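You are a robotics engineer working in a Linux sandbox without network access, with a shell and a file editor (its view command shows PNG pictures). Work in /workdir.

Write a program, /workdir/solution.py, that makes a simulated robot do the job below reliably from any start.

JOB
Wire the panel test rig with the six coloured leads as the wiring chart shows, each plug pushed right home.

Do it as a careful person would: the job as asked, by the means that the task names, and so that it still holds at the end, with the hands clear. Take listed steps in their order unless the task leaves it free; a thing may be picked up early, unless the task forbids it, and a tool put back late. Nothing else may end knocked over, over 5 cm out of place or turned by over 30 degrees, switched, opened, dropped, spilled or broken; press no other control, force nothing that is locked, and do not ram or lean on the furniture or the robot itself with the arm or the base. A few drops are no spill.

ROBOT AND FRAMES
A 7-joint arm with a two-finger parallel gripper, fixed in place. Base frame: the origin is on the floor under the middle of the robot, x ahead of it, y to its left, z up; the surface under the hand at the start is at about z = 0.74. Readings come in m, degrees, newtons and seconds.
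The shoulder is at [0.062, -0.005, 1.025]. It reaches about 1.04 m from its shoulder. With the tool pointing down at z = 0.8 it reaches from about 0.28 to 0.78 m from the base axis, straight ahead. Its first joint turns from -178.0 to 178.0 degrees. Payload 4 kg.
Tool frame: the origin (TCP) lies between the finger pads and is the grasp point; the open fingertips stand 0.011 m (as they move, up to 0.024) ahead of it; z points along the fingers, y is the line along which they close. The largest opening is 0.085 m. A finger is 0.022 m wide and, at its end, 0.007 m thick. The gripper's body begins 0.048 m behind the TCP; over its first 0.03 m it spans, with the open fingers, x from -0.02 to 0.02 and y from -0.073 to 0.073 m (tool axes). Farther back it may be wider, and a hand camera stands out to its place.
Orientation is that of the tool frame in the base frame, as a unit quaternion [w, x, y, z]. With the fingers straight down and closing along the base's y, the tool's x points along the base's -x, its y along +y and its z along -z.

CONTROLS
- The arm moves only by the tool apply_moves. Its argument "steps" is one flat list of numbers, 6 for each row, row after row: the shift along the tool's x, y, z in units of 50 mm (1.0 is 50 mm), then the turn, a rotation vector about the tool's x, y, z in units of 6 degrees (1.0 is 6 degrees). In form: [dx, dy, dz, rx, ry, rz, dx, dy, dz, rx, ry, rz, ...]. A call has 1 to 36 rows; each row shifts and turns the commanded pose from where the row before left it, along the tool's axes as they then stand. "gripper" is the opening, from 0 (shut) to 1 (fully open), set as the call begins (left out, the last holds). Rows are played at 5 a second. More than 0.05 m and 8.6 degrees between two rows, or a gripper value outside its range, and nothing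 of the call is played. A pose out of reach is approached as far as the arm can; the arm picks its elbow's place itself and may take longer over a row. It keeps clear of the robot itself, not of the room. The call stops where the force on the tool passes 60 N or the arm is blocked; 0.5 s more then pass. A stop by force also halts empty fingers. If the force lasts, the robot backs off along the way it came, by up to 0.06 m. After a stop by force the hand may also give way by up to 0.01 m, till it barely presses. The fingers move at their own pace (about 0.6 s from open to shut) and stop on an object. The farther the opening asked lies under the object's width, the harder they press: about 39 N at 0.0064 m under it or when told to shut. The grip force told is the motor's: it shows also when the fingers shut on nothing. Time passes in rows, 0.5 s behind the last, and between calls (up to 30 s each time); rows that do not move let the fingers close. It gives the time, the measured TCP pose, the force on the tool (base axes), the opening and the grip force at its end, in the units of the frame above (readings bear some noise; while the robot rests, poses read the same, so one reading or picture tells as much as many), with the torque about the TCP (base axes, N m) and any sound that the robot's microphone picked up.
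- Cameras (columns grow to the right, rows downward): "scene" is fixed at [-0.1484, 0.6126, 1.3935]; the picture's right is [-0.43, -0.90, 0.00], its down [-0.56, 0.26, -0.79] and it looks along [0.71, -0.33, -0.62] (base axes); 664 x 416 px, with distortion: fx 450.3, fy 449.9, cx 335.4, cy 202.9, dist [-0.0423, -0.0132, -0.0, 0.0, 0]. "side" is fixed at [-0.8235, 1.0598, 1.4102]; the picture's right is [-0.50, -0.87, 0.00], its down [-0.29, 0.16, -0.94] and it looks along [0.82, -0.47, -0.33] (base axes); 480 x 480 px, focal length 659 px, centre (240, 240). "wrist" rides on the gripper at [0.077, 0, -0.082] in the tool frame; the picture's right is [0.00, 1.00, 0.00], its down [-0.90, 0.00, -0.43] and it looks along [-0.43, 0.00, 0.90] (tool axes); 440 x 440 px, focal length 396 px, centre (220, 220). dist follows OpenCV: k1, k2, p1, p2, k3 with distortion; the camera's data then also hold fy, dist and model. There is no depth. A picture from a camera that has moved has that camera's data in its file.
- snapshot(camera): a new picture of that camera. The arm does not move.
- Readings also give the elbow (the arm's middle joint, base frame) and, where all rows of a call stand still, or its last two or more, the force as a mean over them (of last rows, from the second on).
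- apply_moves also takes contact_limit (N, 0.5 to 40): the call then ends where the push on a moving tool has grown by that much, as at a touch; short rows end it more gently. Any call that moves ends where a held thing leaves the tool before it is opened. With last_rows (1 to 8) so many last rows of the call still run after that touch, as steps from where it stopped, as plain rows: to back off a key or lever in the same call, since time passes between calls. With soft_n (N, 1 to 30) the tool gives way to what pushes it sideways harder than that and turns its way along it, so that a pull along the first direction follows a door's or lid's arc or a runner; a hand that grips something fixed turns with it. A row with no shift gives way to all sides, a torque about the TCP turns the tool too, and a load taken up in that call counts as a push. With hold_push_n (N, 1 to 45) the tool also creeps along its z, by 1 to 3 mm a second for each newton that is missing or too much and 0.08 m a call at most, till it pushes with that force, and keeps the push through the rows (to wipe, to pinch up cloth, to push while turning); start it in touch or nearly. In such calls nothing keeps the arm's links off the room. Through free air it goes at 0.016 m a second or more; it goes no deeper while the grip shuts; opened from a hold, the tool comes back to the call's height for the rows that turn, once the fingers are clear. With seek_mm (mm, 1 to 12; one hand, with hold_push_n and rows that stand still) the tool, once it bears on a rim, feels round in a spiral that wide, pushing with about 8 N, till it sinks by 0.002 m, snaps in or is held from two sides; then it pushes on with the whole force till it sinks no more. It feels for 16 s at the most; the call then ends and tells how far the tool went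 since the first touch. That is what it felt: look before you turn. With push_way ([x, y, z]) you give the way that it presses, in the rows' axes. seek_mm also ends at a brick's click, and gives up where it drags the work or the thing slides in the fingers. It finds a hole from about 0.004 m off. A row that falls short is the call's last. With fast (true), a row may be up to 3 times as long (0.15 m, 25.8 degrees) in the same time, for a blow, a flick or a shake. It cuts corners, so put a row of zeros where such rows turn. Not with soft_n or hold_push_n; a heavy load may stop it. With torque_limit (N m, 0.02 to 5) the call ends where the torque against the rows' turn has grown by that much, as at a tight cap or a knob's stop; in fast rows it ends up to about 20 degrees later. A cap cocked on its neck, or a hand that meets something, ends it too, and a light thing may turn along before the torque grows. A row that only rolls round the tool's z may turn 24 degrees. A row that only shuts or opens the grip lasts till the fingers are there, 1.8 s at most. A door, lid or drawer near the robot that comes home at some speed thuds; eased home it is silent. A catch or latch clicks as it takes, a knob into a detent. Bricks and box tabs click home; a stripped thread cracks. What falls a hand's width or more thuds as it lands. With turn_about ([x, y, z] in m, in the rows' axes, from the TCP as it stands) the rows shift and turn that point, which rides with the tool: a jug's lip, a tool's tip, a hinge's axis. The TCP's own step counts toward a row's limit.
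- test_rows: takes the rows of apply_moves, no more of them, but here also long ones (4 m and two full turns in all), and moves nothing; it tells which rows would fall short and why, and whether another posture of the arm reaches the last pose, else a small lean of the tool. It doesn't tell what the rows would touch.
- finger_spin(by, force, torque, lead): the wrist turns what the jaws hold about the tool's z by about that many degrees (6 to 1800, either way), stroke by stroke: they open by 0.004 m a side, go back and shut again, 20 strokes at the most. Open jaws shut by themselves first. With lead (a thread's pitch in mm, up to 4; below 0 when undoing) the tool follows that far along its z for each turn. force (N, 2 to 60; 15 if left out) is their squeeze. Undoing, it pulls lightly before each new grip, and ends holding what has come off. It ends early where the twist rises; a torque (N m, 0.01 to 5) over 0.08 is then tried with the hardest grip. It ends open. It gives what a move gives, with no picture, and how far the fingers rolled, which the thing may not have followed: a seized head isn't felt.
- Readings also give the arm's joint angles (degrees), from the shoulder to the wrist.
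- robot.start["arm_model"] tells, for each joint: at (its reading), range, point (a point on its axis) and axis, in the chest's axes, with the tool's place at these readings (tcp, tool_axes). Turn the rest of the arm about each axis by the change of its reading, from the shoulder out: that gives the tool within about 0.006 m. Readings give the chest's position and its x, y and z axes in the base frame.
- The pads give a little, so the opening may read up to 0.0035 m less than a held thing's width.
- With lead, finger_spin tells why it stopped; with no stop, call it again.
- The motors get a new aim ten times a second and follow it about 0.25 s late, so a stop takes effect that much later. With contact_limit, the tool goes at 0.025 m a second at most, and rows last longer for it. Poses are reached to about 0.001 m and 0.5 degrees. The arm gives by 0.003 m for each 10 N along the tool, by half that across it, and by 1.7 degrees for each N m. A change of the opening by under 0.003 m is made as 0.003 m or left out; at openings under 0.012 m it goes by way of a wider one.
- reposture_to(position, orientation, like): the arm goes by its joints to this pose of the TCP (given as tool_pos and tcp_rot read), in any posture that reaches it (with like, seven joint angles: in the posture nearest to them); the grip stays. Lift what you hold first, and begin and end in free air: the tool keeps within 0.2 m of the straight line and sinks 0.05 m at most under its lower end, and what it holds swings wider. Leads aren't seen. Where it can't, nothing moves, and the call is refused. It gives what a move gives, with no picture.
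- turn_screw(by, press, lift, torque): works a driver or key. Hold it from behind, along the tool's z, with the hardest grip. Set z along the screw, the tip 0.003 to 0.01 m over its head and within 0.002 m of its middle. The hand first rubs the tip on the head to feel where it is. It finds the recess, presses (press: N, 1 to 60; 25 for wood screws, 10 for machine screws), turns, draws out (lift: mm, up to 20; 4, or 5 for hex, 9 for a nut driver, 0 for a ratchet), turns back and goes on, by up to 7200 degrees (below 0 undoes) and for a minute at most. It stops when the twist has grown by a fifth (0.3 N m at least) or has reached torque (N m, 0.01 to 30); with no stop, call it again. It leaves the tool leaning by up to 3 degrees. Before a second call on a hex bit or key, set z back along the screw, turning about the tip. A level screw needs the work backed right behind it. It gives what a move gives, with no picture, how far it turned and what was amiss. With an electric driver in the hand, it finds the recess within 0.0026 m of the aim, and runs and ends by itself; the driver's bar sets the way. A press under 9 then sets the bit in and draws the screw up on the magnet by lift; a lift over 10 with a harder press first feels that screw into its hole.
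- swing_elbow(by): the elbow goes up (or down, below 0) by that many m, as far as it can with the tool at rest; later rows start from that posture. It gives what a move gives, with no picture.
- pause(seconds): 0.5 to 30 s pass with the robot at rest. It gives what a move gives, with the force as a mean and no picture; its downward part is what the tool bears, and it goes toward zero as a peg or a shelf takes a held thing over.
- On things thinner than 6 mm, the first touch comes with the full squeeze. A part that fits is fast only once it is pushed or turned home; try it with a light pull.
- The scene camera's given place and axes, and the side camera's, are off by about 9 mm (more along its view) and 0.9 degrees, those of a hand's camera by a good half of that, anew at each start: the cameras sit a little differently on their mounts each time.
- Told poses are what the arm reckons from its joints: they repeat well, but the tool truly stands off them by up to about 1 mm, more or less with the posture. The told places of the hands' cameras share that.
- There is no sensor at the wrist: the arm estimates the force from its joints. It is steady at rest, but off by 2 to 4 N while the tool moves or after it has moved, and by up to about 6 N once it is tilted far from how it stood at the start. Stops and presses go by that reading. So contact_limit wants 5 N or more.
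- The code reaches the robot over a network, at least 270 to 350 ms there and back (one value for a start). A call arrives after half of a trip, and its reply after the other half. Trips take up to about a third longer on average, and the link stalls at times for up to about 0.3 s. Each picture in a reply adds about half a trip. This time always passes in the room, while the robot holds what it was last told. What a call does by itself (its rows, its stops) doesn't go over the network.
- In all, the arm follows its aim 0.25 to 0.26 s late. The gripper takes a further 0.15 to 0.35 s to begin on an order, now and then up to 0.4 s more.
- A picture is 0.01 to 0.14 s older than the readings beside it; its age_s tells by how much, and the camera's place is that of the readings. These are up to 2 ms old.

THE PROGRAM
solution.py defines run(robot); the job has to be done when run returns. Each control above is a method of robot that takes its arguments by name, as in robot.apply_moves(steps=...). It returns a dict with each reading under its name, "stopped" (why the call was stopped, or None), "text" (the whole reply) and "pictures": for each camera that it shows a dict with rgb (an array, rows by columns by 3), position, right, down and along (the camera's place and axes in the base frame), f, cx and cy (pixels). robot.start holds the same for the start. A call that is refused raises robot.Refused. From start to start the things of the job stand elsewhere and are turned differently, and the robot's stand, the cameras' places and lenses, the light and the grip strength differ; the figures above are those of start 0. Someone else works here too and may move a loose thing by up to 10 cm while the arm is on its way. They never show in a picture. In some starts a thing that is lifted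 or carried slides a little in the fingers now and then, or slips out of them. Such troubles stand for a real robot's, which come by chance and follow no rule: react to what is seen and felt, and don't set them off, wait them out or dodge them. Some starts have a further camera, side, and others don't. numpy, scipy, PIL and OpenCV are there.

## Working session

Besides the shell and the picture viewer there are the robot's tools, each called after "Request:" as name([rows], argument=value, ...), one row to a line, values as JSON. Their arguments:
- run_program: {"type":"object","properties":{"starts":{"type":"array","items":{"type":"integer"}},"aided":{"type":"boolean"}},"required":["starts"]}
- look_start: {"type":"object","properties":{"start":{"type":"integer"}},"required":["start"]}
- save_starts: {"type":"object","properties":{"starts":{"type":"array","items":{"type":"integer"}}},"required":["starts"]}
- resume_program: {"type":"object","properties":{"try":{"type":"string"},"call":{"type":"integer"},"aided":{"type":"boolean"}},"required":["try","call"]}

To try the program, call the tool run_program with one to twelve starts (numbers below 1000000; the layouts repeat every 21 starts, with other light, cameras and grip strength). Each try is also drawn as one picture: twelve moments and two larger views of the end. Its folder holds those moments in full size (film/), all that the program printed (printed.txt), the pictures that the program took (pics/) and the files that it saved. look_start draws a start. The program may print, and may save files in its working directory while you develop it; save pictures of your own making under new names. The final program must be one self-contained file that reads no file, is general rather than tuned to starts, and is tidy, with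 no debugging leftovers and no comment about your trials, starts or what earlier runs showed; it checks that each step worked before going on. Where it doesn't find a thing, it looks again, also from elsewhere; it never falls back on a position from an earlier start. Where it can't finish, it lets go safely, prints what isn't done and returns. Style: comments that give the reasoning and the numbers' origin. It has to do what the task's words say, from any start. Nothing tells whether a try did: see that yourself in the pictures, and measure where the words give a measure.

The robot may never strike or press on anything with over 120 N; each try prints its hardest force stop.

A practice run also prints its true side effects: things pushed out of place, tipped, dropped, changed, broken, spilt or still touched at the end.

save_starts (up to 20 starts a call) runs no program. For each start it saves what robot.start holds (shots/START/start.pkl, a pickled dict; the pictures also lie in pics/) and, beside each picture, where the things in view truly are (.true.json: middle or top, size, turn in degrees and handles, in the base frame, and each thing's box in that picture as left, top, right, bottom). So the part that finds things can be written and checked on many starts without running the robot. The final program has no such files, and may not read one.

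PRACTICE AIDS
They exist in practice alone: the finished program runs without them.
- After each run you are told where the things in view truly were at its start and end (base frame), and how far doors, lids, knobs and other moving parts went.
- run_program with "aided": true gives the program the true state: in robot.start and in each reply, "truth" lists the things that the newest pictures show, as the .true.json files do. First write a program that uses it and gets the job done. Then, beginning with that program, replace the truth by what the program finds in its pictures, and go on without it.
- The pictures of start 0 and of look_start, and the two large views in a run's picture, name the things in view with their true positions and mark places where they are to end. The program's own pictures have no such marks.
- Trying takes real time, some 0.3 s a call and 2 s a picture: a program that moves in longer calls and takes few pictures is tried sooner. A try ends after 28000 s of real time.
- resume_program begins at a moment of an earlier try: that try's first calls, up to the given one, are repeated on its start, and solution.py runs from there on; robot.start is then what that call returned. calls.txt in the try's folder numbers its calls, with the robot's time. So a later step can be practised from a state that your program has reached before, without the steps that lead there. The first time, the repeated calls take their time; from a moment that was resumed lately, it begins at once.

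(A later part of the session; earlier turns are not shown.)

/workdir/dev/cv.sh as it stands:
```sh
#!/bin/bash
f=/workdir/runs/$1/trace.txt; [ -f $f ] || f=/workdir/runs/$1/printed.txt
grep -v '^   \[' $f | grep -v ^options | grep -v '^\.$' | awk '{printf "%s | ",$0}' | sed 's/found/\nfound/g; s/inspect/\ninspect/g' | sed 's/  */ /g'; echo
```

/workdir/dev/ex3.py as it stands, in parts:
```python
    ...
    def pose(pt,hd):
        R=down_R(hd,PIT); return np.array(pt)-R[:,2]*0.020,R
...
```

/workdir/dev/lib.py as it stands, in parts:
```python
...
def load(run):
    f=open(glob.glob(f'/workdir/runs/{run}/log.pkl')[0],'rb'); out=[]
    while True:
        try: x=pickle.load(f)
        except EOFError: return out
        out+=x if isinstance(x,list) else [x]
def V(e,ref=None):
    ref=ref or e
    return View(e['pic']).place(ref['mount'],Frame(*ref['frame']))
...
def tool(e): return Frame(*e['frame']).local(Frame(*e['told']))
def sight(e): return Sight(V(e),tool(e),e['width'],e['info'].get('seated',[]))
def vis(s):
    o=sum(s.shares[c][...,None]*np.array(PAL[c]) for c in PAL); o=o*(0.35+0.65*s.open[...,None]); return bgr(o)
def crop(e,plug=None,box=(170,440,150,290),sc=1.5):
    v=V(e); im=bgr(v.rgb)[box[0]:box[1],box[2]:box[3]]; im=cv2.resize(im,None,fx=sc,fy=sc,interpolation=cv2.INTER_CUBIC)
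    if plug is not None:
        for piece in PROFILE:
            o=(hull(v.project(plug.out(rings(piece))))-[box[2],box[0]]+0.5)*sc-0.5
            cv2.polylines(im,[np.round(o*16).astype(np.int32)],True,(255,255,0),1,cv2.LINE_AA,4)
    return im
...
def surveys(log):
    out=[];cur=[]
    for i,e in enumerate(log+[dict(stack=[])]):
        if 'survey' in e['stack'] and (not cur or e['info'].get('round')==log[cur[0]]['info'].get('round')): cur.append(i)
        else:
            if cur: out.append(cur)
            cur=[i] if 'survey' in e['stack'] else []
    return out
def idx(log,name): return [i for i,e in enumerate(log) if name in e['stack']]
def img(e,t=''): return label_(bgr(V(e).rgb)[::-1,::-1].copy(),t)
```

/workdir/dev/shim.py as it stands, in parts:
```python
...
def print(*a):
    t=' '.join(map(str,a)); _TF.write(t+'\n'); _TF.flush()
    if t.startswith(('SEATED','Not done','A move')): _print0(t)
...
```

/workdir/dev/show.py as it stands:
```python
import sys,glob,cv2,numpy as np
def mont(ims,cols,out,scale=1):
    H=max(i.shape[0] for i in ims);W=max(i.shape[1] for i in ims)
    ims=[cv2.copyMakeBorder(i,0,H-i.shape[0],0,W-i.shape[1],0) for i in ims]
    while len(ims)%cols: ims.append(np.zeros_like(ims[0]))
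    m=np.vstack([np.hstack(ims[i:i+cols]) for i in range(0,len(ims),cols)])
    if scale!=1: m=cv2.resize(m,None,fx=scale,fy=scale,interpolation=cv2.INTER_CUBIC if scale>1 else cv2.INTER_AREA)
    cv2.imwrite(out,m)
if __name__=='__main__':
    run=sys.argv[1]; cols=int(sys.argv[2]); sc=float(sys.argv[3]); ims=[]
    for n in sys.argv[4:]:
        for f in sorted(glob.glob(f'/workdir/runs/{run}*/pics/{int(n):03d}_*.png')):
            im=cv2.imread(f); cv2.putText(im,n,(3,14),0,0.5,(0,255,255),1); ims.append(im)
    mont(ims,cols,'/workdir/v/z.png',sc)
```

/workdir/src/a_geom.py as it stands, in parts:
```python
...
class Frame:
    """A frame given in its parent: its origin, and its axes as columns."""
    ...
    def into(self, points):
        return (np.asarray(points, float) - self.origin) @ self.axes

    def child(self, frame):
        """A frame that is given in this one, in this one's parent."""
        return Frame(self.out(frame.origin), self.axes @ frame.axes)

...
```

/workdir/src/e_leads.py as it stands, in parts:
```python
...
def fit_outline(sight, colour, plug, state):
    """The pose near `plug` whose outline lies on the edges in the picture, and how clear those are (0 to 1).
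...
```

Request:
run_program(starts=[113,118,110,134], aided=false)

```text
start 113: the program ran to its end; ended at 1334 s after 727 calls; force stops 0; side effects: none; picture: runs/022_start113/film.png
truly, at the start (base frame, m): red test lead middle [0.304, 0.381, 0.743]; red plug middle [0.409, 0.458, 0.746], turned -64.0 degrees; red plug middle [0.426, 0.395, 0.746], turned -68.0 degrees; black test lead middle [0.287, 0.404, 0.745]; black plug middle [0.294, 0.53, 0.746], turned -23.0 degrees; black plug middle [0.381, 0.5, 0.746], turned -28.0 degrees; blue test lead middle [0.408, 0.269, 0.743]; blue plug middle [0.481, 0.372, 0.746], turned -51.0 degrees; blue plug middle [0.523, 0.321, 0.746], turned -51.0 degrees; yellow test lead middle [0.564, 0.146, 0.743]; yellow plug middle [0.644, 0.246, 0.746], turned -55.0 degrees; yellow plug middle [0.682, 0.191, 0.746], turned -55.0 degrees; white test lead middle [0.69, -0.035, 0.743]; white plug middle [0.712, 0.09, 0.746], turned -25.0 degrees; white plug middle [0.771, 0.062, 0.746], turned -25.0 degrees; green test lead middle [0.514, 0.214, 0.743]
truly, at the end (base frame, m): red test lead middle [0.359, 0.446, 0.761]; red plug middle [0.396, 0.575, 0.782], turned -45.0 degrees; red plug middle [0.492, 0.478, 0.782], turned -45.0 degrees; black test lead middle [0.409, 0.421, 0.765]; black plug middle [0.521, 0.45, 0.782], turned -45.0 degrees; black plug middle [0.427, 0.544, 0.782], turned -45.0 degrees; blue test lead middle [0.567, 0.258, 0.766]; blue plug middle [0.549, 0.422, 0.782], turned -45.0 degrees; blue plug middle [0.717, 0.254, 0.782], turned -45.0 degrees; yellow test lead middle [0.565, 0.266, 0.765]; yellow plug middle [0.685, 0.285, 0.782], turned -45.0 degrees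; yellow plug middle [0.577, 0.393, 0.782], turned -45.0 degrees; white test lead middle [0.635, 0.197, 0.769]; white plug middle [0.606, 0.365, 0.782], turned -45.0 degrees; white plug middle [0.801, 0.169, 0.782], turned -45.0 degrees; green test lead middle [0.611, 0.21, 0.766]
SEATED 12
rss 390 MB

start 118: the program ran to its end; ended at 1372 s after 767 calls; force stops 0; side effects: none; picture: runs/022_start118/film.png
truly, at the start (base frame, m): red test lead middle [0.344, 0.253, 0.743]; red plug middle [0.408, 0.362, 0.746], turned -45.0 degrees; red plug middle [0.454, 0.315, 0.746], turned -45.0 degrees; black test lead middle [0.207, 0.36, 0.743]; black plug middle [0.276, 0.466, 0.746], turned -48.0 degrees; black plug middle [0.32, 0.417, 0.746], turned -48.0 degrees; blue test lead middle [0.341, 0.2, 0.744]; blue plug middle [0.405, 0.31, 0.746], turned -45.0 degrees; blue plug middle [0.451, 0.263, 0.746], turned -45.0 degrees; yellow test lead middle [0.405, 0.072, 0.744]; yellow plug middle [0.473, 0.188, 0.746], turned -41.0 degrees; yellow plug middle [0.509, 0.13, 0.746], turned -44.0 degrees; white test lead middle [0.648, -0.048, 0.743]; white plug middle [0.686, 0.073, 0.746], turned -33.0 degrees; white plug middle [0.742, 0.037, 0.746], turned -33.0 degrees; green test lead middle [0.451, 0.135, 0.743]
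truly, at the end (base frame, m): red test lead middle [0.369, 0.358, 0.772]; red plug middle [0.325, 0.504, 0.782], turned -44.0 degrees; red plug middle [0.422, 0.407, 0.782], turned -45.0 degrees; black test lead middle [0.317, 0.346, 0.761]; black plug middle [0.356, 0.473, 0.782], turned -45.0 degrees; black plug middle [0.45, 0.379, 0.782], turned -44.0 degrees; blue test lead middle [0.488, 0.24, 0.77]; blue plug middle [0.645, 0.184, 0.782], turned -46.0 degrees; blue plug middle [0.478, 0.351, 0.782], turned -45.0 degrees; yellow test lead middle [0.49, 0.208, 0.77]; yellow plug middle [0.507, 0.323, 0.782], turned -45.0 degrees; yellow plug middle [0.615, 0.215, 0.782], turned 135.0 degrees; white test lead middle [0.574, 0.133, 0.771]; white plug middle [0.731, 0.099, 0.782], turned -45.0 degrees; white plug middle [0.535, 0.294, 0.782], turned -45.0 degrees; green test lead middle [0.545, 0.132, 0.76]
SEATED 12
rss 459 MB

start 110: the program ran to its end; ended at 927 s after 511 calls; force stops 0; side effects: none; picture: runs/022_start110/film.png
truly, at the start (base frame, m): red test lead middle [0.362, 0.264, 0.743]; red plug middle [0.44, 0.364, 0.746], turned -53.0 degrees; red plug middle [0.48, 0.311, 0.746], turned -53.0 degrees; black test lead middle [0.296, 0.335, 0.743]; black plug middle [0.323, 0.459, 0.746], turned -27.0 degrees; black plug middle [0.381, 0.429, 0.746], turned -27.0 degrees; blue test lead middle [0.469, 0.119, 0.743]; blue plug middle [0.491, 0.244, 0.746], turned -25.0 degrees; blue plug middle [0.551, 0.216, 0.746], turned -28.0 degrees; yellow test lead middle [0.597, 0.029, 0.743]; yellow plug middle [0.688, 0.117, 0.746], turned -61.0 degrees; yellow plug middle [0.72, 0.059, 0.746], turned -61.0 degrees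; white test lead middle [0.653, -0.105, 0.743]; white plug middle [0.724, 0.001, 0.746], turned -49.0 degrees; white plug middle [0.767, -0.049, 0.746], turned -49.0 degrees; green test lead middle [0.527, 0.116, 0.744]
truly, at the end (base frame, m): red test lead middle [0.402, 0.333, 0.761]; red plug middle [0.431, 0.469, 0.782], turned -45.0 degrees; red plug middle [0.528, 0.372, 0.782], turned -45.0 degrees; black test lead middle [0.427, 0.306, 0.763]; black plug middle [0.462, 0.438, 0.782], turned -45.0 degrees; black plug middle [0.556, 0.344, 0.782], turned -45.0 degrees; blue test lead middle [0.593, 0.16, 0.761]; blue plug middle [0.584, 0.316, 0.782], turned -45.0 degrees; blue plug middle [0.752, 0.148, 0.782], turned -45.0 degrees; yellow test lead middle [0.605, 0.147, 0.774]; yellow plug middle [0.721, 0.179, 0.782], turned -45.0 degrees; yellow plug middle [0.613, 0.287, 0.782], turned -44.0 degrees; white test lead middle [0.677, 0.101, 0.773]; white plug middle [0.837, 0.063, 0.782], turned -45.0 degrees; white plug middle [0.641, 0.259, 0.782], turned -45.0 degrees; green test lead middle [0.655, 0.088, 0.759]
SEATED 12
rss 379 MB

start 134: the program ran to its end; ended at 888 s after 495 calls; force stops 0; side effects: none; picture: runs/022_start134/film.png
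truly, at the start (base frame, m): red test lead middle [0.304, 0.381, 0.743]; red plug middle [0.409, 0.458, 0.746], turned -64.0 degrees; red plug middle [0.426, 0.395, 0.746], turned -68.0 degrees; black test lead middle [0.287, 0.404, 0.745]; black plug middle [0.294, 0.53, 0.746], turned -23.0 degrees; black plug middle [0.381, 0.5, 0.746], turned -28.0 degrees; blue test lead middle [0.408, 0.269, 0.743]; blue plug middle [0.481, 0.372, 0.746], turned -51.0 degrees; blue plug middle [0.523, 0.321, 0.746], turned -51.0 degrees; yellow test lead middle [0.564, 0.146, 0.743]; yellow plug middle [0.644, 0.246, 0.746], turned -55.0 degrees; yellow plug middle [0.682, 0.191, 0.746], turned -55.0 degrees; white test lead middle [0.69, -0.035, 0.743]; white plug middle [0.712, 0.09, 0.746], turned -25.0 degrees; white plug middle [0.771, 0.062, 0.746], turned -25.0 degrees; green test lead middle [0.514, 0.214, 0.743]
truly, at the end (base frame, m): red test lead middle [0.362, 0.443, 0.76]; red plug middle [0.396, 0.575, 0.782], turned -45.0 degrees; red plug middle [0.492, 0.478, 0.782], turned -45.0 degrees; black test lead middle [0.406, 0.424, 0.762]; black plug middle [0.521, 0.45, 0.782], turned -45.0 degrees; black plug middle [0.427, 0.544, 0.782], turned -45.0 degrees; blue test lead middle [0.553, 0.27, 0.764]; blue plug middle [0.549, 0.422, 0.782], turned -45.0 degrees; blue plug middle [0.717, 0.254, 0.782], turned -45.0 degrees; yellow test lead middle [0.569, 0.265, 0.762]; yellow plug middle [0.686, 0.285, 0.782], turned -45.0 degrees; yellow plug middle [0.577, 0.393, 0.782], turned -45.0 degrees; white test lead middle [0.642, 0.202, 0.771]; white plug middle [0.801, 0.169, 0.782], turned -45.0 degrees; white plug middle [0.606, 0.365, 0.782], turned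 -45.0 degrees; green test lead middle [0.616, 0.201, 0.76]
SEATED 12
rss 369 MB
```

```bash
cd /workdir && dev/cv.sh 022_start113 | sed 's/close [01]\.[0-9]* [0-9.]* \[[^]]*\] [-0-9.]* | //g' | cut -c1-330 | tail -16; echo; dev/cv.sh 022_start118 | sed 's/close [01]\.[0-9]* [0-9.]* \[[^]]*\] [-0-9.]* | //g' | cut -c1-330; for s in 110 134; do grep "grip check" runs/022_start$s/trace.txt | sort -k6 -n | tail -3; done
```

```text
found 6 of 6 [] | === take white [ 552. -107.] 91 -> 11 | clutter 0 True 1 | held 0.75 [2.7 0.1 5.7] -14.7 -11.3 | grip check False -1.0 True 0.7517 | set down [ 553. -130.] 90 | 
found 6 of 6 [] | === take yellow [411. -56.] 80 -> 8 | clutter 0 True 0 | held 0.81 [ 0.9 0.2 -0.1] 0.1 -8.1 | grip check True -0.963 True 0.6008 | depth [409.8 -10.6 40.6] | snap 20 | gap 8 -0.02 0.84 | 
found 5 of 5 [] | === take blue [273. -88.] 86 -> 9 | clutter 0 True 0 | held 0.86 [-0.4 0.2 -0.3] 1.1 -7.5 | grip check True -0.958 True 0.6155 | depth [453.5 -12. 41. ] | snap 20 | gap 9 -0.27 0.79 | 
found 4 of 4 [] | === take yellow [477. -70.] 83 -> 5 | clutter 0 True 0 | held 0.81 [-0.5 0.1 -0.2] 1.4 -7.3 | grip check True -0.958 True 0.5523 | depth [256.4 -8.3 41.1] | snap 20 | gap 5 -0.39 0.84 | 
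found 3 of 3 [] | === take white [629. -94.] 97 -> 11 | clutter 0 True 0 | held 0.72 [2.6 0.6 4.2] -8.4 -11.2 | grip check False -0.992 True 0.7201 | set down [ 629. -130.] 90 | 
found 3 of 3 [] | === take white [ 628. -108.] 93 -> 11 | clutter 0 True 1 | held 0.74 [1.4 0. 5.5] -11.4 -10.2 | grip check False -0.997 True 0.7361 | set down [ 628. -130.] 90 | 
found 3 of 3 [] | === take white [ 552. -108.] 94 -> 11 | clutter 0 True 2 | spots 39 33 3 | dig out white length 54 [ 555. -164.] 95 | cord width 0.0032 | set down [ 552. -164.] 90 | 
found 3 of 3 [] | === take green [372. -49.] 96 -> 10 | clutter 167 True 0 | spots 96 46 21 | dig out green length 158 [ 366. -206.] 60 | cord width 0.0028 | set down [ 403. -232.] 60 | 
found 3 of 3 [] | === take green [410. -76.] 101 -> 10 | clutter 450 True 0 | spots 96 46 10 | dig out green length 94 [ 415. -168.] 73 | cord width 0.0028 | set down [ 479. -204.] 90 | 
found 3 of 3 [] | === take green [ 472. -109.] 101 -> 10 | clutter 0 True 0 | held 0.89 [ 1.7 0.1 -1.6] -0.8 -9.1 | grip check True -0.967 True 0.66 | depth [529.6 -6.3 40.4] | snap 20 | gap 10 -0.31 0.82 | 
found 2 of 2 [] | === take white [ 635. -104.] 75 -> 11 | clutter 0 True 2 | spots 40 34 3 | dig out white length 54 [ 620. -159.] 73 | cord width 0.0032 | set down [ 635. -164.] 90 | 
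found 2 of 2 [] | === take white [ 636. -108.] 90 -> 11 | clutter 0 True 3 | held 0.73 [4.3 0.1 3.9] -14.4 -12.5 | grip check False -1.0 True 0.7491 | set down [ 636. -130.] 90 | 
found 2 of 2 [] | === take white [ 544. -107.] 109 -> 11 | clutter 0 True 3 | held 0.77 [2.5 0.8 5.5] -14.1 -11.1 | grip check False -1.0 True 0.7486 | set down [ 555. -130.] 90 | 
found 2 of 2 [] | === take white [ 635. -106.] 94 -> 11 | clutter 0 True 4 | held 0.7 [ 0.5 -0.3 -0.2] 1.1 -7.8 | grip check True -0.959 True 0.6788 | depth [573.7 -8. 40.7] | snap 16 | gap 11 0.04 0.86 | 
found 1 of 1 [] | === take white [ 556. -107.] 79 -> 6 | clutter 0 True 4 | held 0.77 [ 0.4 -0.3 -0.5] 2.7 -7.7 | grip check True -0.949 True 0.5504 | depth [297.1 -11.2 40.6] | snap 20 | gap 6 0.02 0.87 | 
inspect | gap 0 -0.68 0.87 | gap 1 -0.66 0.96 | gap 2 -0.72 0.88 | gap 3 -0.82 0.95 | gap 4 -0.69 0.84 | gap 5 -0.68 0.84 | gap 6 0.05 0.86 | gap 7 -0.47 0.81 | gap 8 -0.47 0.85 | gap 9 -0.69 0.83 | gap 10 -0.46 0.82 | gap 11 0.02 0.83 | SEATED 12 | 


found 12 of 12 [] | === take white [558. -49.] 101 -> 11 | clutter 0 True 0 | held 0.83 [0.7 0.6 0.3] 0.2 -8.8 | grip check True -0.965 True 0.6094 | depth [574.1 -11.2 41.4] | snap 20 | gap 11 -0.05 0.84 | 
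found 11 of 11 [] | === take green [368. -46.] 96 -> 10 | clutter 0 True 0 | held 0.77 [0.6 1.1 0.1] -1.0 -8.4 | grip check True -0.969 True 0.5854 | depth [529.7 -11.2 40.7] | snap 20 | gap 10 -0.84 0.78 | 
found 10 of 10 [] | === take yellow [ 394. -133.] 91 -> 8 | clutter 0 True 0 | go back 0.0 | 
found 10 of 10 [] | === take black [ -7. -61.] 87 -> 1 | clutter 0 True 0 | held 0.86 [ 3.1 1. -1.5] -1.8 -10.7 | grip check True -0.975 True 0.4819 | depth [43.9 -9.4 40.3] | snap 20 | gap 1 -1.06 0.94 | 
found 9 of 9 [] | === take red [160. -42.] 90 -> 0 | clutter 0 True 0 | held 0.81 [ 0.5 1. -0.4] 1.0 -7.8 | grip check True -0.959 True 0.4803 | depth [ -0.6 -11.2 40.3] | snap 20 | gap 0 -0.9 0.85 | 
found 8 of 8 [] | === take red [228. -42.] 83 -> 2 | clutter 0 True 0 | held 0.83 [ 0.4 0.8 -0.4] 1.2 -7.7 | grip check True -0.957 True 0.4469 | depth [136.9 -11.6 39.7] | snap 25 | gap 2 -0.46 0.87 | 
found 7 of 7 [] | === take blue [264. -81.] 76 -> 4 | clutter 0 True 0 | held 0.8 [ 2.2 1. -0.5] 0.1 -10.2 | grip check True -0.965 True 0.4554 | depth [216.7 -10.4 40.6] | snap 20 | gap 4 -0.74 0.82 | 
found 6 of 6 [] | === take yellow [ 400. -127.] 93 -> 8 | clutter 0 True 1 | held 0.85 [0.5 0.8 0.3] -0.6 -8.7 | grip check True -0.969 True 0.5188 | depth [410.1 -11.5 41.2] | snap 20 | gap 8 -0.69 0.81 | 
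found 5 of 5 [] | === take green [289. -59.] 124 -> 7 | clutter 0 True 0 | held 0.73 [ 0.1 1. -0.3] 1.1 -7.9 | grip check True -0.959 True 0.4768 | depth [337.1 -12. 40.9] | snap 20 | gap 7 -0.94 0.77 | 
found 4 of 4 [] | === take blue [193. -74.] 40 -> 9 | clutter 0 True 0 | held 0.77 [ 3.3 0.8 -1.7] 1.2 -11.0 | grip check True -0.959 True 0.5296 | depth [454.1 -9.5 40.7] | snap 20 | gap 9 -1.11 0.8 | 
found 3 of 3 [] | === take yellow [345. -72.] 111 -> 5 | clutter 805 True 0 | spots 96 46 26 | dig out yellow length 186 [ 454. -217.] 165 | cord width 0.0032 | set down [ 447. -212.] 135 | 
found 3 of 3 [] | === take black [ 60. -65.] 97 -> 3 | clutter 707 True 0 | spots 95 46 3 | dig out black length 54 [ 67. -119.] 93 | cord width 0.0032 | set down [ 110. -209.] 90 | 
found 3 of 3 [] | === take black [ 124. -152.] 67 -> 3 | clutter 0 True 0 | held 0.83 [ 1.4 0.5 -0.7] 1.9 -9.3 | grip check True -0.954 True 0.4413 | depth [176.8 -10.7 40.9] | snap 20 | gap 3 -0.99 0.93 | 
found 2 of 2 [] | === take yellow [348. -60.] 111 -> 5 | clutter 977 True 1 | spots 96 46 34 | dig out yellow length 234 [ 486. -203.] -130 | cord width 0.0028 | set down [ 462. -156.] 165 | 
found 2 of 2 [] | === take yellow [349. -59.] 99 -> 5 | clutter 943 True 2 | not reached [0.0007 0.0009 0.006 ] | 
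found 2 of 2 [] | === take yellow [350. -65.] 101 -> 5 | clutter 954 True 3 | spots 53 46 90 | dig out yellow length 234 [ 489. -161.] 140 | cord width 0.0032 | set down [ 415. -246.] 135 | 
inspect | gap 0 -0.7 0.86 | gap 1 -0.94 0.94 | gap 2 -0.57 0.86 | gap 3 -0.9 0.92 | gap 4 -0.55 0.81 | gap 7 -0.8 0.76 | gap 8 -0.0 0.0 | shove width 0.0 | gap 9 -0.91 0.79 | gap 10 -0.75 0.78 | gap 11 -0.07 0.85 | 
found 3 of 3 [0.82] | === take yellow [410. -49.] 95 -> 8 | clutter 611 True 0 | spots 42 36 3 | dig out yellow length 54 [ 415. -103.] 91 | cord width 0.0032 | set down [ 511. -224.] 90 | 
found 3 of 3 [0.81] | === take yellow [ 443. -228.] -87 -> 8 | not there | 
found 3 of 3 [0.8] | === take yellow [ 516. -168.] 95 -> 8 | clutter 0 True 0 | held 0.86 [0.5 0.6 0. ] 0.5 -8.2 | grip check True -0.962 True 0.5111 | depth [410.1 -6.6 41.3] | snap 20 | gap 8 -0.67 0.83 | 
found 2 of 2 [0.81] | === take white [625. -33.] 97 -> 6 | clutter 0 True 0 | held 0.89 [0.3 0.6 0. ] 0.2 -7.7 | grip check True -0.964 True 0.4716 | depth [297.3 -8.9 41.6] | snap 20 | gap 6 0.12 0.83 | 
found 1 of 1 [0.75] | === take yellow [347. -39.] 97 -> 5 | clutter 777 True 3 | spots 73 46 48 | dig out yellow length 118 [ 378. -155.] 114 | cord width 0.0028 | set down [ 308. -258.] 90 | 
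found 1 of 1 [] | === take yellow [ 351. -146.] 51 -> 5 | clutter 123 True 0 | spots 52 46 3 | dig out yellow length 54 [ 317. -188.] 56 | cord width 0.0024 | set down [ 302. -194.] 90 | 
found 1 of 1 [] | === take yellow [ 299. -144.] 66 -> 5 | clutter 0 True 0 | held 0.86 [ 1. 0.6 -0.1] 0.4 -8.6 | grip check True -0.962 True 0.459 | depth [257.4 -7.2 41. ] | snap 20 | gap 5 -1.02 0.83 | 
inspect | gap 0 -0.45 0.84 | gap 1 -0.52 0.95 | gap 2 -0.8 0.87 | gap 3 -1.18 0.94 | gap 4 -0.77 0.79 | gap 5 -1.21 0.82 | gap 6 -0.47 0.86 | gap 7 -0.56 0.74 | gap 8 -0.4 0.83 | gap 9 -0.9 0.78 | gap 10 -0.59 0.76 | gap 11 -0.28 0.85 | SEATED 12 | 
grip check True -0.958 True 0.6244
grip check True -0.961 True 0.6791
grip check True -0.951 True 0.7028
grip check True -0.959 True 0.6157
grip check True -0.961 True 0.6558
grip check True -0.972 True 0.6937
```

```bash
cd /workdir && cat > /tmp/a.py <<'E'
exec(open('/workdir/dev/lib.py').read())
log=load('022_start113')
ims=[]
for i in idx(log,'check_grip'):
    e=log[i]
    if e['info'].get('colour')!='white': continue
    g=Frame(*e['info']['held']); s=sight(e); guess=tool(e).child(g)
    p,c=fit_outline(s,'white',guess,'held')
    print(i,round(c,2),np.round(guess.into(p.origin)*1e3,1))
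    box=(230,440,165,275)
    sh=cv2.resize(vis(s)[box[0]:box[1],box[2]:box[3]],None,fx=1.7,fy=1.7)
    ims.append(np.vstack([crop(e,None,box,1.7),crop(e,guess,box,1.7),crop(e,p,box,1.7),sh]))
cv2.imwrite('v/w113.png',np.hstack(ims))
E
python /tmp/a.py
```

```text
29 0.74 [1.8 0.1 5.1]
39 0.74 [ 3.  -0.   4.6]
99 0.75 [2.7 0.1 5.7]
139 0.72 [2.6 0.6 4.2]
149 0.74 [1.4 0.  5.5]
205 0.73 [4.3 0.1 3.9]
215 0.77 [2.5 0.8 5.5]
225 0.7 [ 0.5 -0.3 -0.2]
235 0.77 [ 0.4 -0.3 -0.5]
```

View /workdir/v/w113.png

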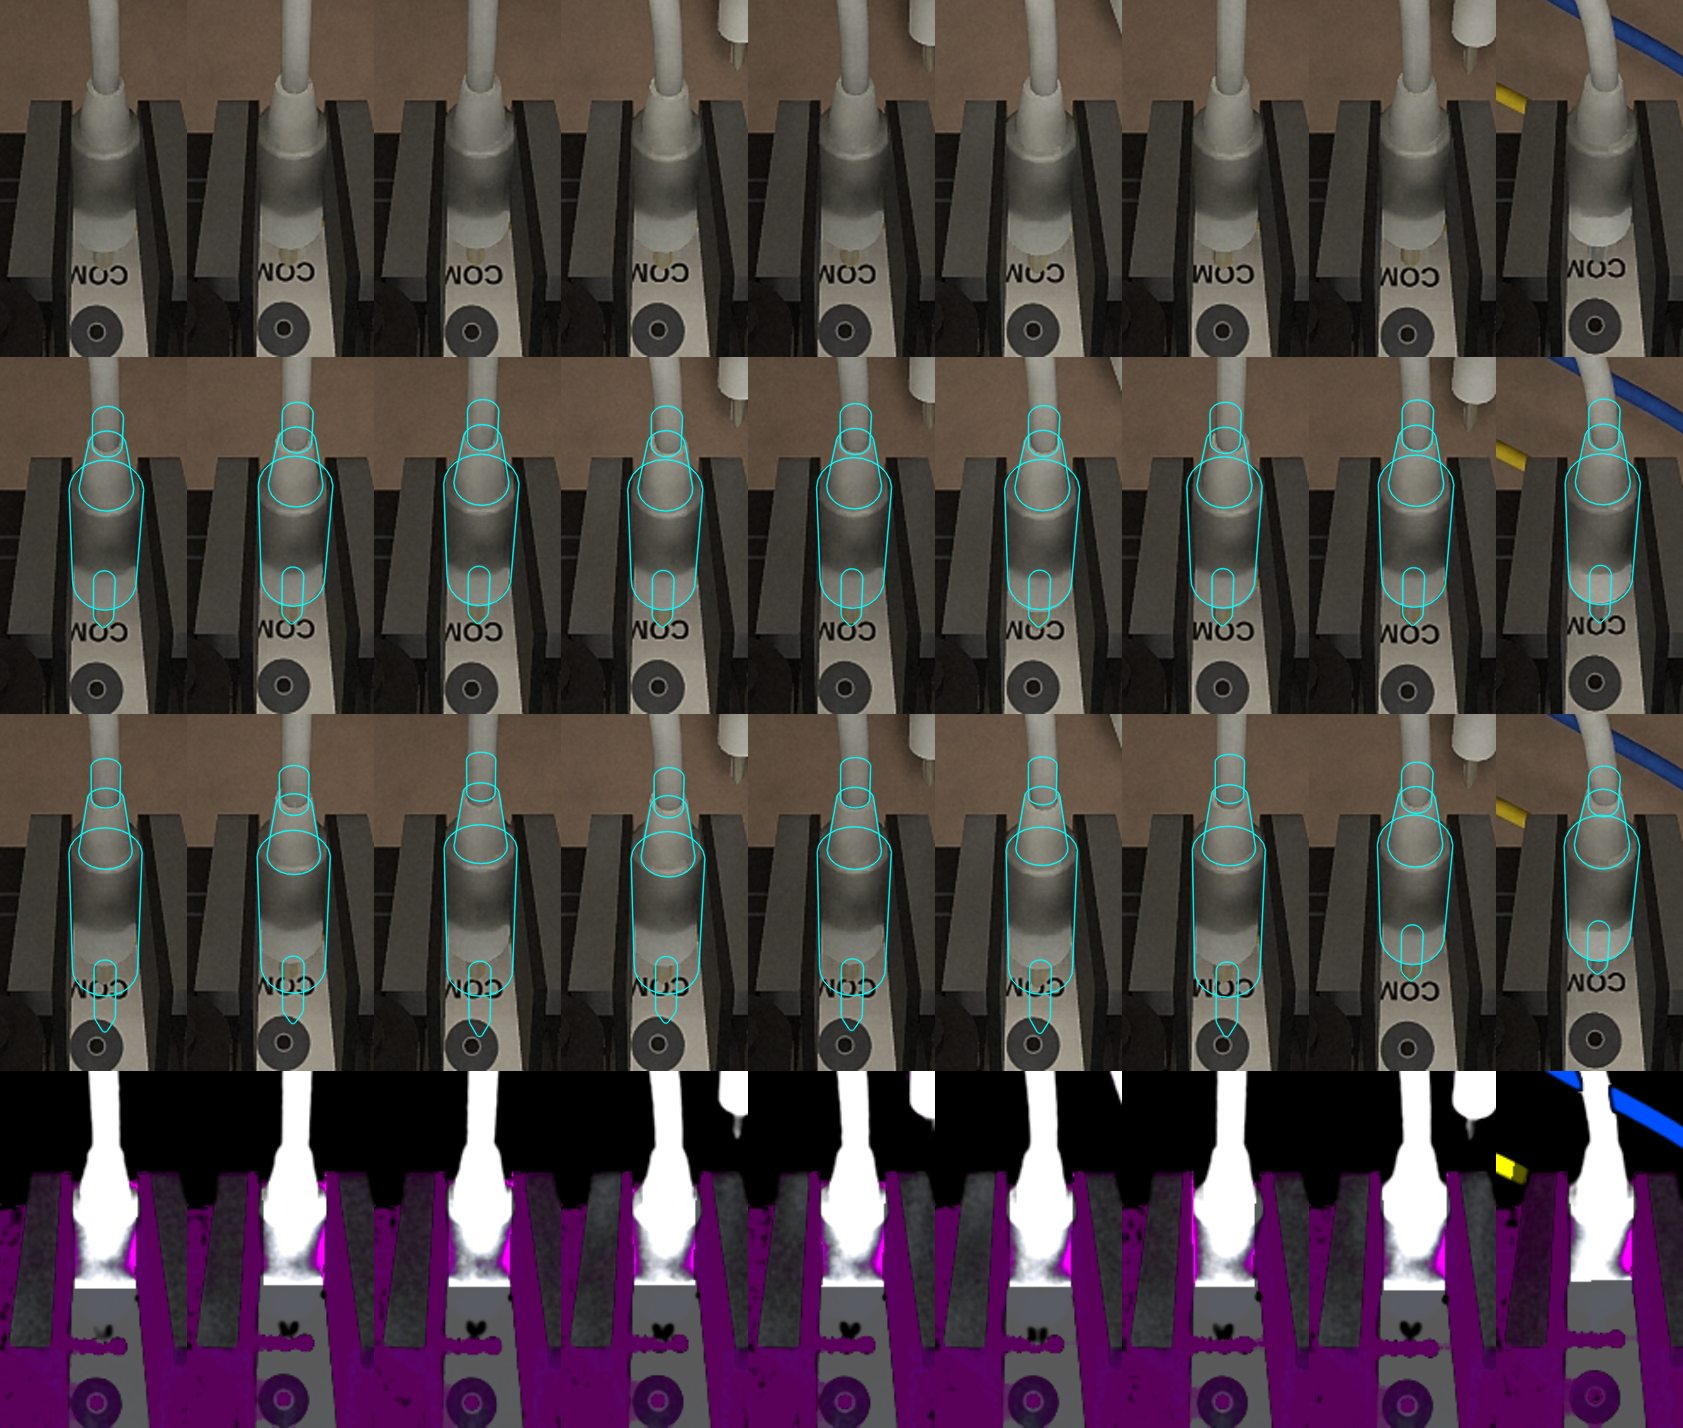

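```bash
cd /workdir && cat > /tmp/b.py <<'E'
exec(open('/workdir/dev/lib.py').read())
log=load('022_start118')
for i,e in enumerate(log):
    if e['info'].get('colour')=='yellow' and e['info'].get('stage')=='pick' and e['t']>600: print(i,round(e['t']),e['stack'])
sv=surveys(log)
ims=[]
for s in sv[10:23]:
    e=min((log[i] for i in s[:6]),key=lambda e:abs(V(e).pose.origin[0]-0.40))
    ims.append(cv2.resize(img(e,'r%s t%.0f'%(e['info'].get('round'),e['t'])),(390,390)))
ims=ims[:12]
while len(ims)%4: ims.append(np.zeros_like(ims[0]))
cv2.imwrite('v/y118.png',np.vstack([np.hstack(ims[i:i+4]) for i in range(0,len(ims),4)]))
E
python /tmp/b.py; grep -n "pop" runs/022_start118/trace.txt | cut -c1-300; grep -B8 -A3 "pop" runs/022_start118/trace.txt | cut -c1-260
```

```text
115 648 ['move', 'look_closely', 'sight']
116 652 ['move', 'dig_out', 'sight']
117 668 ['dig_out', 'set_down', 'sight']
143 793 ['move', 'look_closely', 'sight']
144 798 ['move', 'dig_out', 'sight']
145 814 ['dig_out', 'set_down', 'sight']
152 844 ['move', 'look_closely', 'sight']
153 847 ['take', 'look_closely', 'sight']
160 871 ['move', 'look_closely', 'sight']
161 875 ['move', 'dig_out', 'sight']
162 890 ['dig_out', 'set_down', 'sight']
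179 950 ['move', 'look_closely', 'sight']
180 952 ['move', 'dig_out', 'sight']
181 968 ['dig_out', 'set_down', 'sight']
188 994 ['move', 'look_closely', 'sight']
204 1048 ['move', 'look_closely', 'sight']
205 1052 ['take', 'look_closely', 'sight']
233 1211 ['move', 'look_closely', 'sight']
234 1215 ['move', 'dig_out', 'sight']
235 1233 ['dig_out', 'set_down', 'sight']
242 1260 ['move', 'look_closely', 'sight']
243 1263 ['move', 'dig_out', 'sight']
244 1277 ['dig_out', 'set_down', 'sight']
251 1305 ['move', 'look_closely', 'sight']
252 1308 ['take', 'look_closely', 'sight']
490:   [ 894.2 #163] set_down/go p[ 418.4 -246.6   29.5] F[0.  0.6 1.3] w3.2 q[-42, 66, -73, 115, -108, -59, 24] ['heard: pop']
dig out yellow length 234 [ 489. -161.] 140
   [ 874.8 #161] dig_out/go p[ 490.8 -163.1   87.4] F[-1.6 -0.4 -0.6] w18.8 q[-35, 68, -78, 90, -117, -73, 45] 
   [ 877.5 #162] dig_out/go p[ 489.9 -162.7   26.5] F[-0.7  0.3  3.1] w18.8 q[-34, 73, -74, 92, -112, -68, 43] 
   [ 879.6 #162] move/dig_out/grip p[ 489.1 -164.    26.5] F[-0.4 -2.1  2.4] w3.2 q[-34, 72, -73, 92, -112, -68, 43] 
cord width 0.0032
   [ 880.6 #162] dig_out/go p[ 491.6 -162.3   30.9] F[ 0.5 -0.6 -1.9] w3.2 q[-34, 72, -74, 92, -112, -68, 43] 
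set down [ 415. -246.] 135
   [ 889.5 #162] set_down/go p[ 389.9 -147.   139.6] F[ 2.8 -1.6 -2.7] w3.2 q[-29, 59, -81, 98, -122, -71, 27] 
   [ 894.2 #163] set_down/go p[ 418.4 -246.6   29.5] F[0.  0.6 1.3] w3.2 q[-42, 66, -73, 115, -108, -59, 24] ['heard: pop']
   [ 896.1 #163] dig_out/set_down/grip p[ 418.2 -247.    28.4] F[ 0.4 -0.5  1.2] w18.8 q[-42, 66, -73, 115, -108, -59, 24] 
inspect
   [ 897.7 #163] rise/go p[ 417.5 -247.6  100.9] F[ 1.7 -1.4 -2.5] w19.2 q[-44, 60, -81, 112, -119, -65, 29] 
```

View /workdir/v/y118.png

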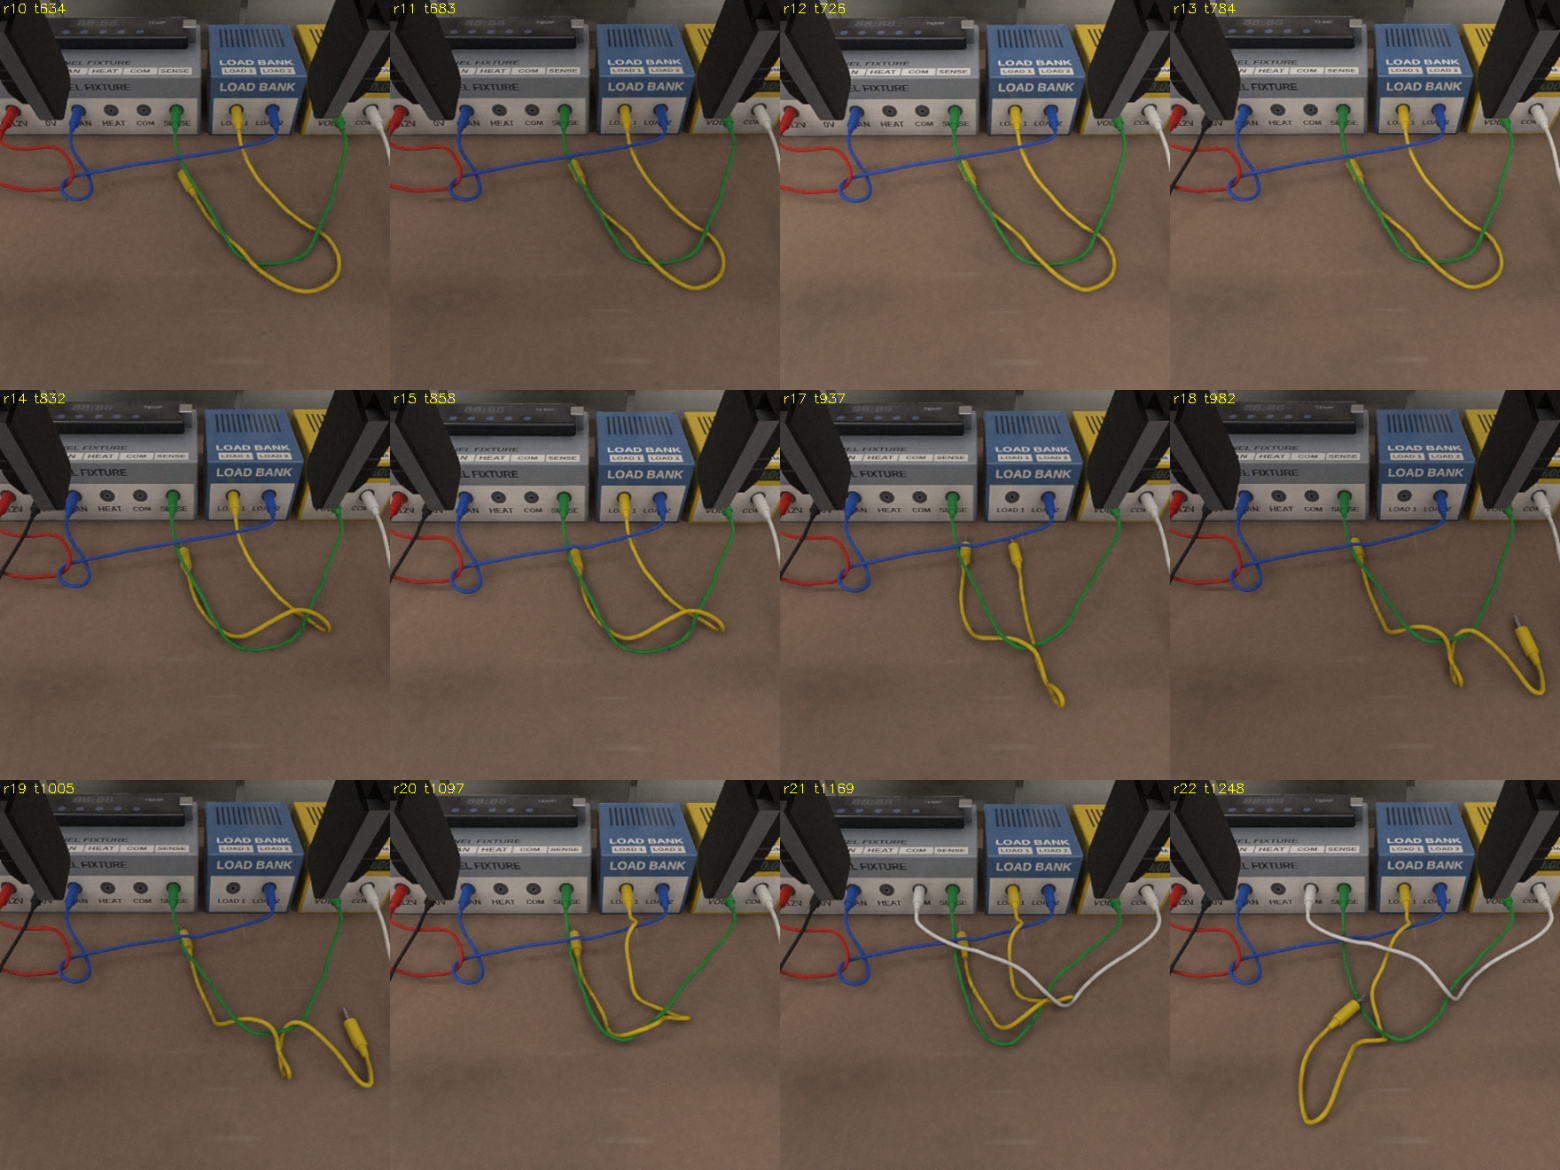

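```bash
cd /workdir && python - <<'E'
import glob,re,collections,numpy as np
W=dict(red=[0,2],black=[1,3],blue=[4,9],yellow=[5,8],white=[6,11],green=[7,10])
rows=[]
for f in sorted(glob.glob('runs/0[12][0-9]_*/trace.txt')):
    if int(f[5:8])<17: continue
    txt=open(f).read(); moves=txt.split('=== take ')[1:]
    seated=set()
    for i,m in enumerate(moves):
        h=re.match(r'(\w+) \[\s*(-?\d+)\.\s+(-?\d+)\.\] (-?\d+) -> (\d+)',m); c=h[1]
        d=re.search(r'dig out \w+ length (\d+)',m); cl=re.search(r'clutter (\d+)',m)
        if d and 'set down' in m:
            nxt=None
            for n in moves[i+1:]:
                g=re.match(r'(\w+) \[\s*(-?\d+)\.\s+(-?\d+)\.\]',n)
                if g[1]==c: nxt=n; break
            if nxt:
                k=re.search(r'clutter (\d+)',nxt)
                rows.append((int(d[1]),bool(seated&set(W[c])),'dig out' not in nxt.split('found')[0] and 'snap' in nxt.split('found')[0], 'pop' in m, 'go back' in m, round(np.hypot(int(g[2])-int(h[2]),int(g[3])-int(h[3]))), f[5:17]))
        if re.search(r'\ngap %s '%h[5],m): seated.add(int(h[5]))
for lo,hi in ((0,70),(70,100),(100,130),(130,160),(160,190),(190,300)):
    for tw in (False,True):
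        r=[x for x in rows if lo<=x[0]<hi and x[1]==tw]
        if r: print(lo,hi,'twin seated' if tw else 'twin loose ',len(r),'next went in',sum(x[2] for x in r),'pop',sum(x[3] for x in r),'snag',sum(x[4] for x in r),'moved<15mm',sum(x[5]<15 for x in r))
print([x for x in rows if x[0]>=160])
E
grep -l "heard: pop" runs/0{17,18,19,20,22}_*/trace.txt; for f in $(grep -l "heard: pop" runs/0{17,18,19,20,22}_*/trace.txt); do grep "heard: pop" $f | cut -c1-120; done
```

```text
0 70 twin loose  5 next went in 3 pop 0 snag 0 moved<15mm 1
0 70 twin seated 19 next went in 16 pop 0 snag 3 moved<15mm 4
70 100 twin loose  2 next went in 2 pop 0 snag 0 moved<15mm 0
70 100 twin seated 17 next went in 15 pop 0 snag 2 moved<15mm 3
100 130 twin seated 11 next went in 7 pop 0 snag 2 moved<15mm 2
130 160 twin loose  3 next went in 2 pop 0 snag 0 moved<15mm 0
130 160 twin seated 7 next went in 2 pop 0 snag 1 moved<15mm 0
160 190 twin seated 8 next went in 1 pop 0 snag 0 moved<15mm 2
190 300 twin loose  1 next went in 1 pop 0 snag 0 moved<15mm 0
190 300 twin seated 4 next went in 0 pop 1 snag 0 moved<15mm 1
[(186, True, False, False, False, 26, '018_start13/'), (190, True, False, False, False, 46, '018_start16/'), (166, True, False, False, False, 12, '019_start14/'), (190, True, False, False, False, 110, '019_start19/'), (186, True, False, False, False, 78, '019_start20/'), (234, False, True, False, False, 190, '019_start7/t'), (186, True, False, False, False, 96, '020_start100'), (174, True, True, False, False, 80, '020_start103'), (186, True, False, False, False, 81, '020_start104'), (162, True, False, False, False, 124, '020_start107'), (186, True, False, False, False, 12, '022_start118'), (234, True, False, False, False, 1, '022_start118'), (234, True, False, True, False, 62, '022_start118')]
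runs/022_start118/trace.txt
   [ 894.2 #163] set_down/go p[ 418.4 -246.6   29.5] F[0.  0.6 1.3] w3.2 q[-42, 66, -73, 115, -108, -59, 24] ['heard: pogrep: runs/017_*/trace.txt: No such file or directory
grep: runs/017_*/trace.txt: No such file or directory
```

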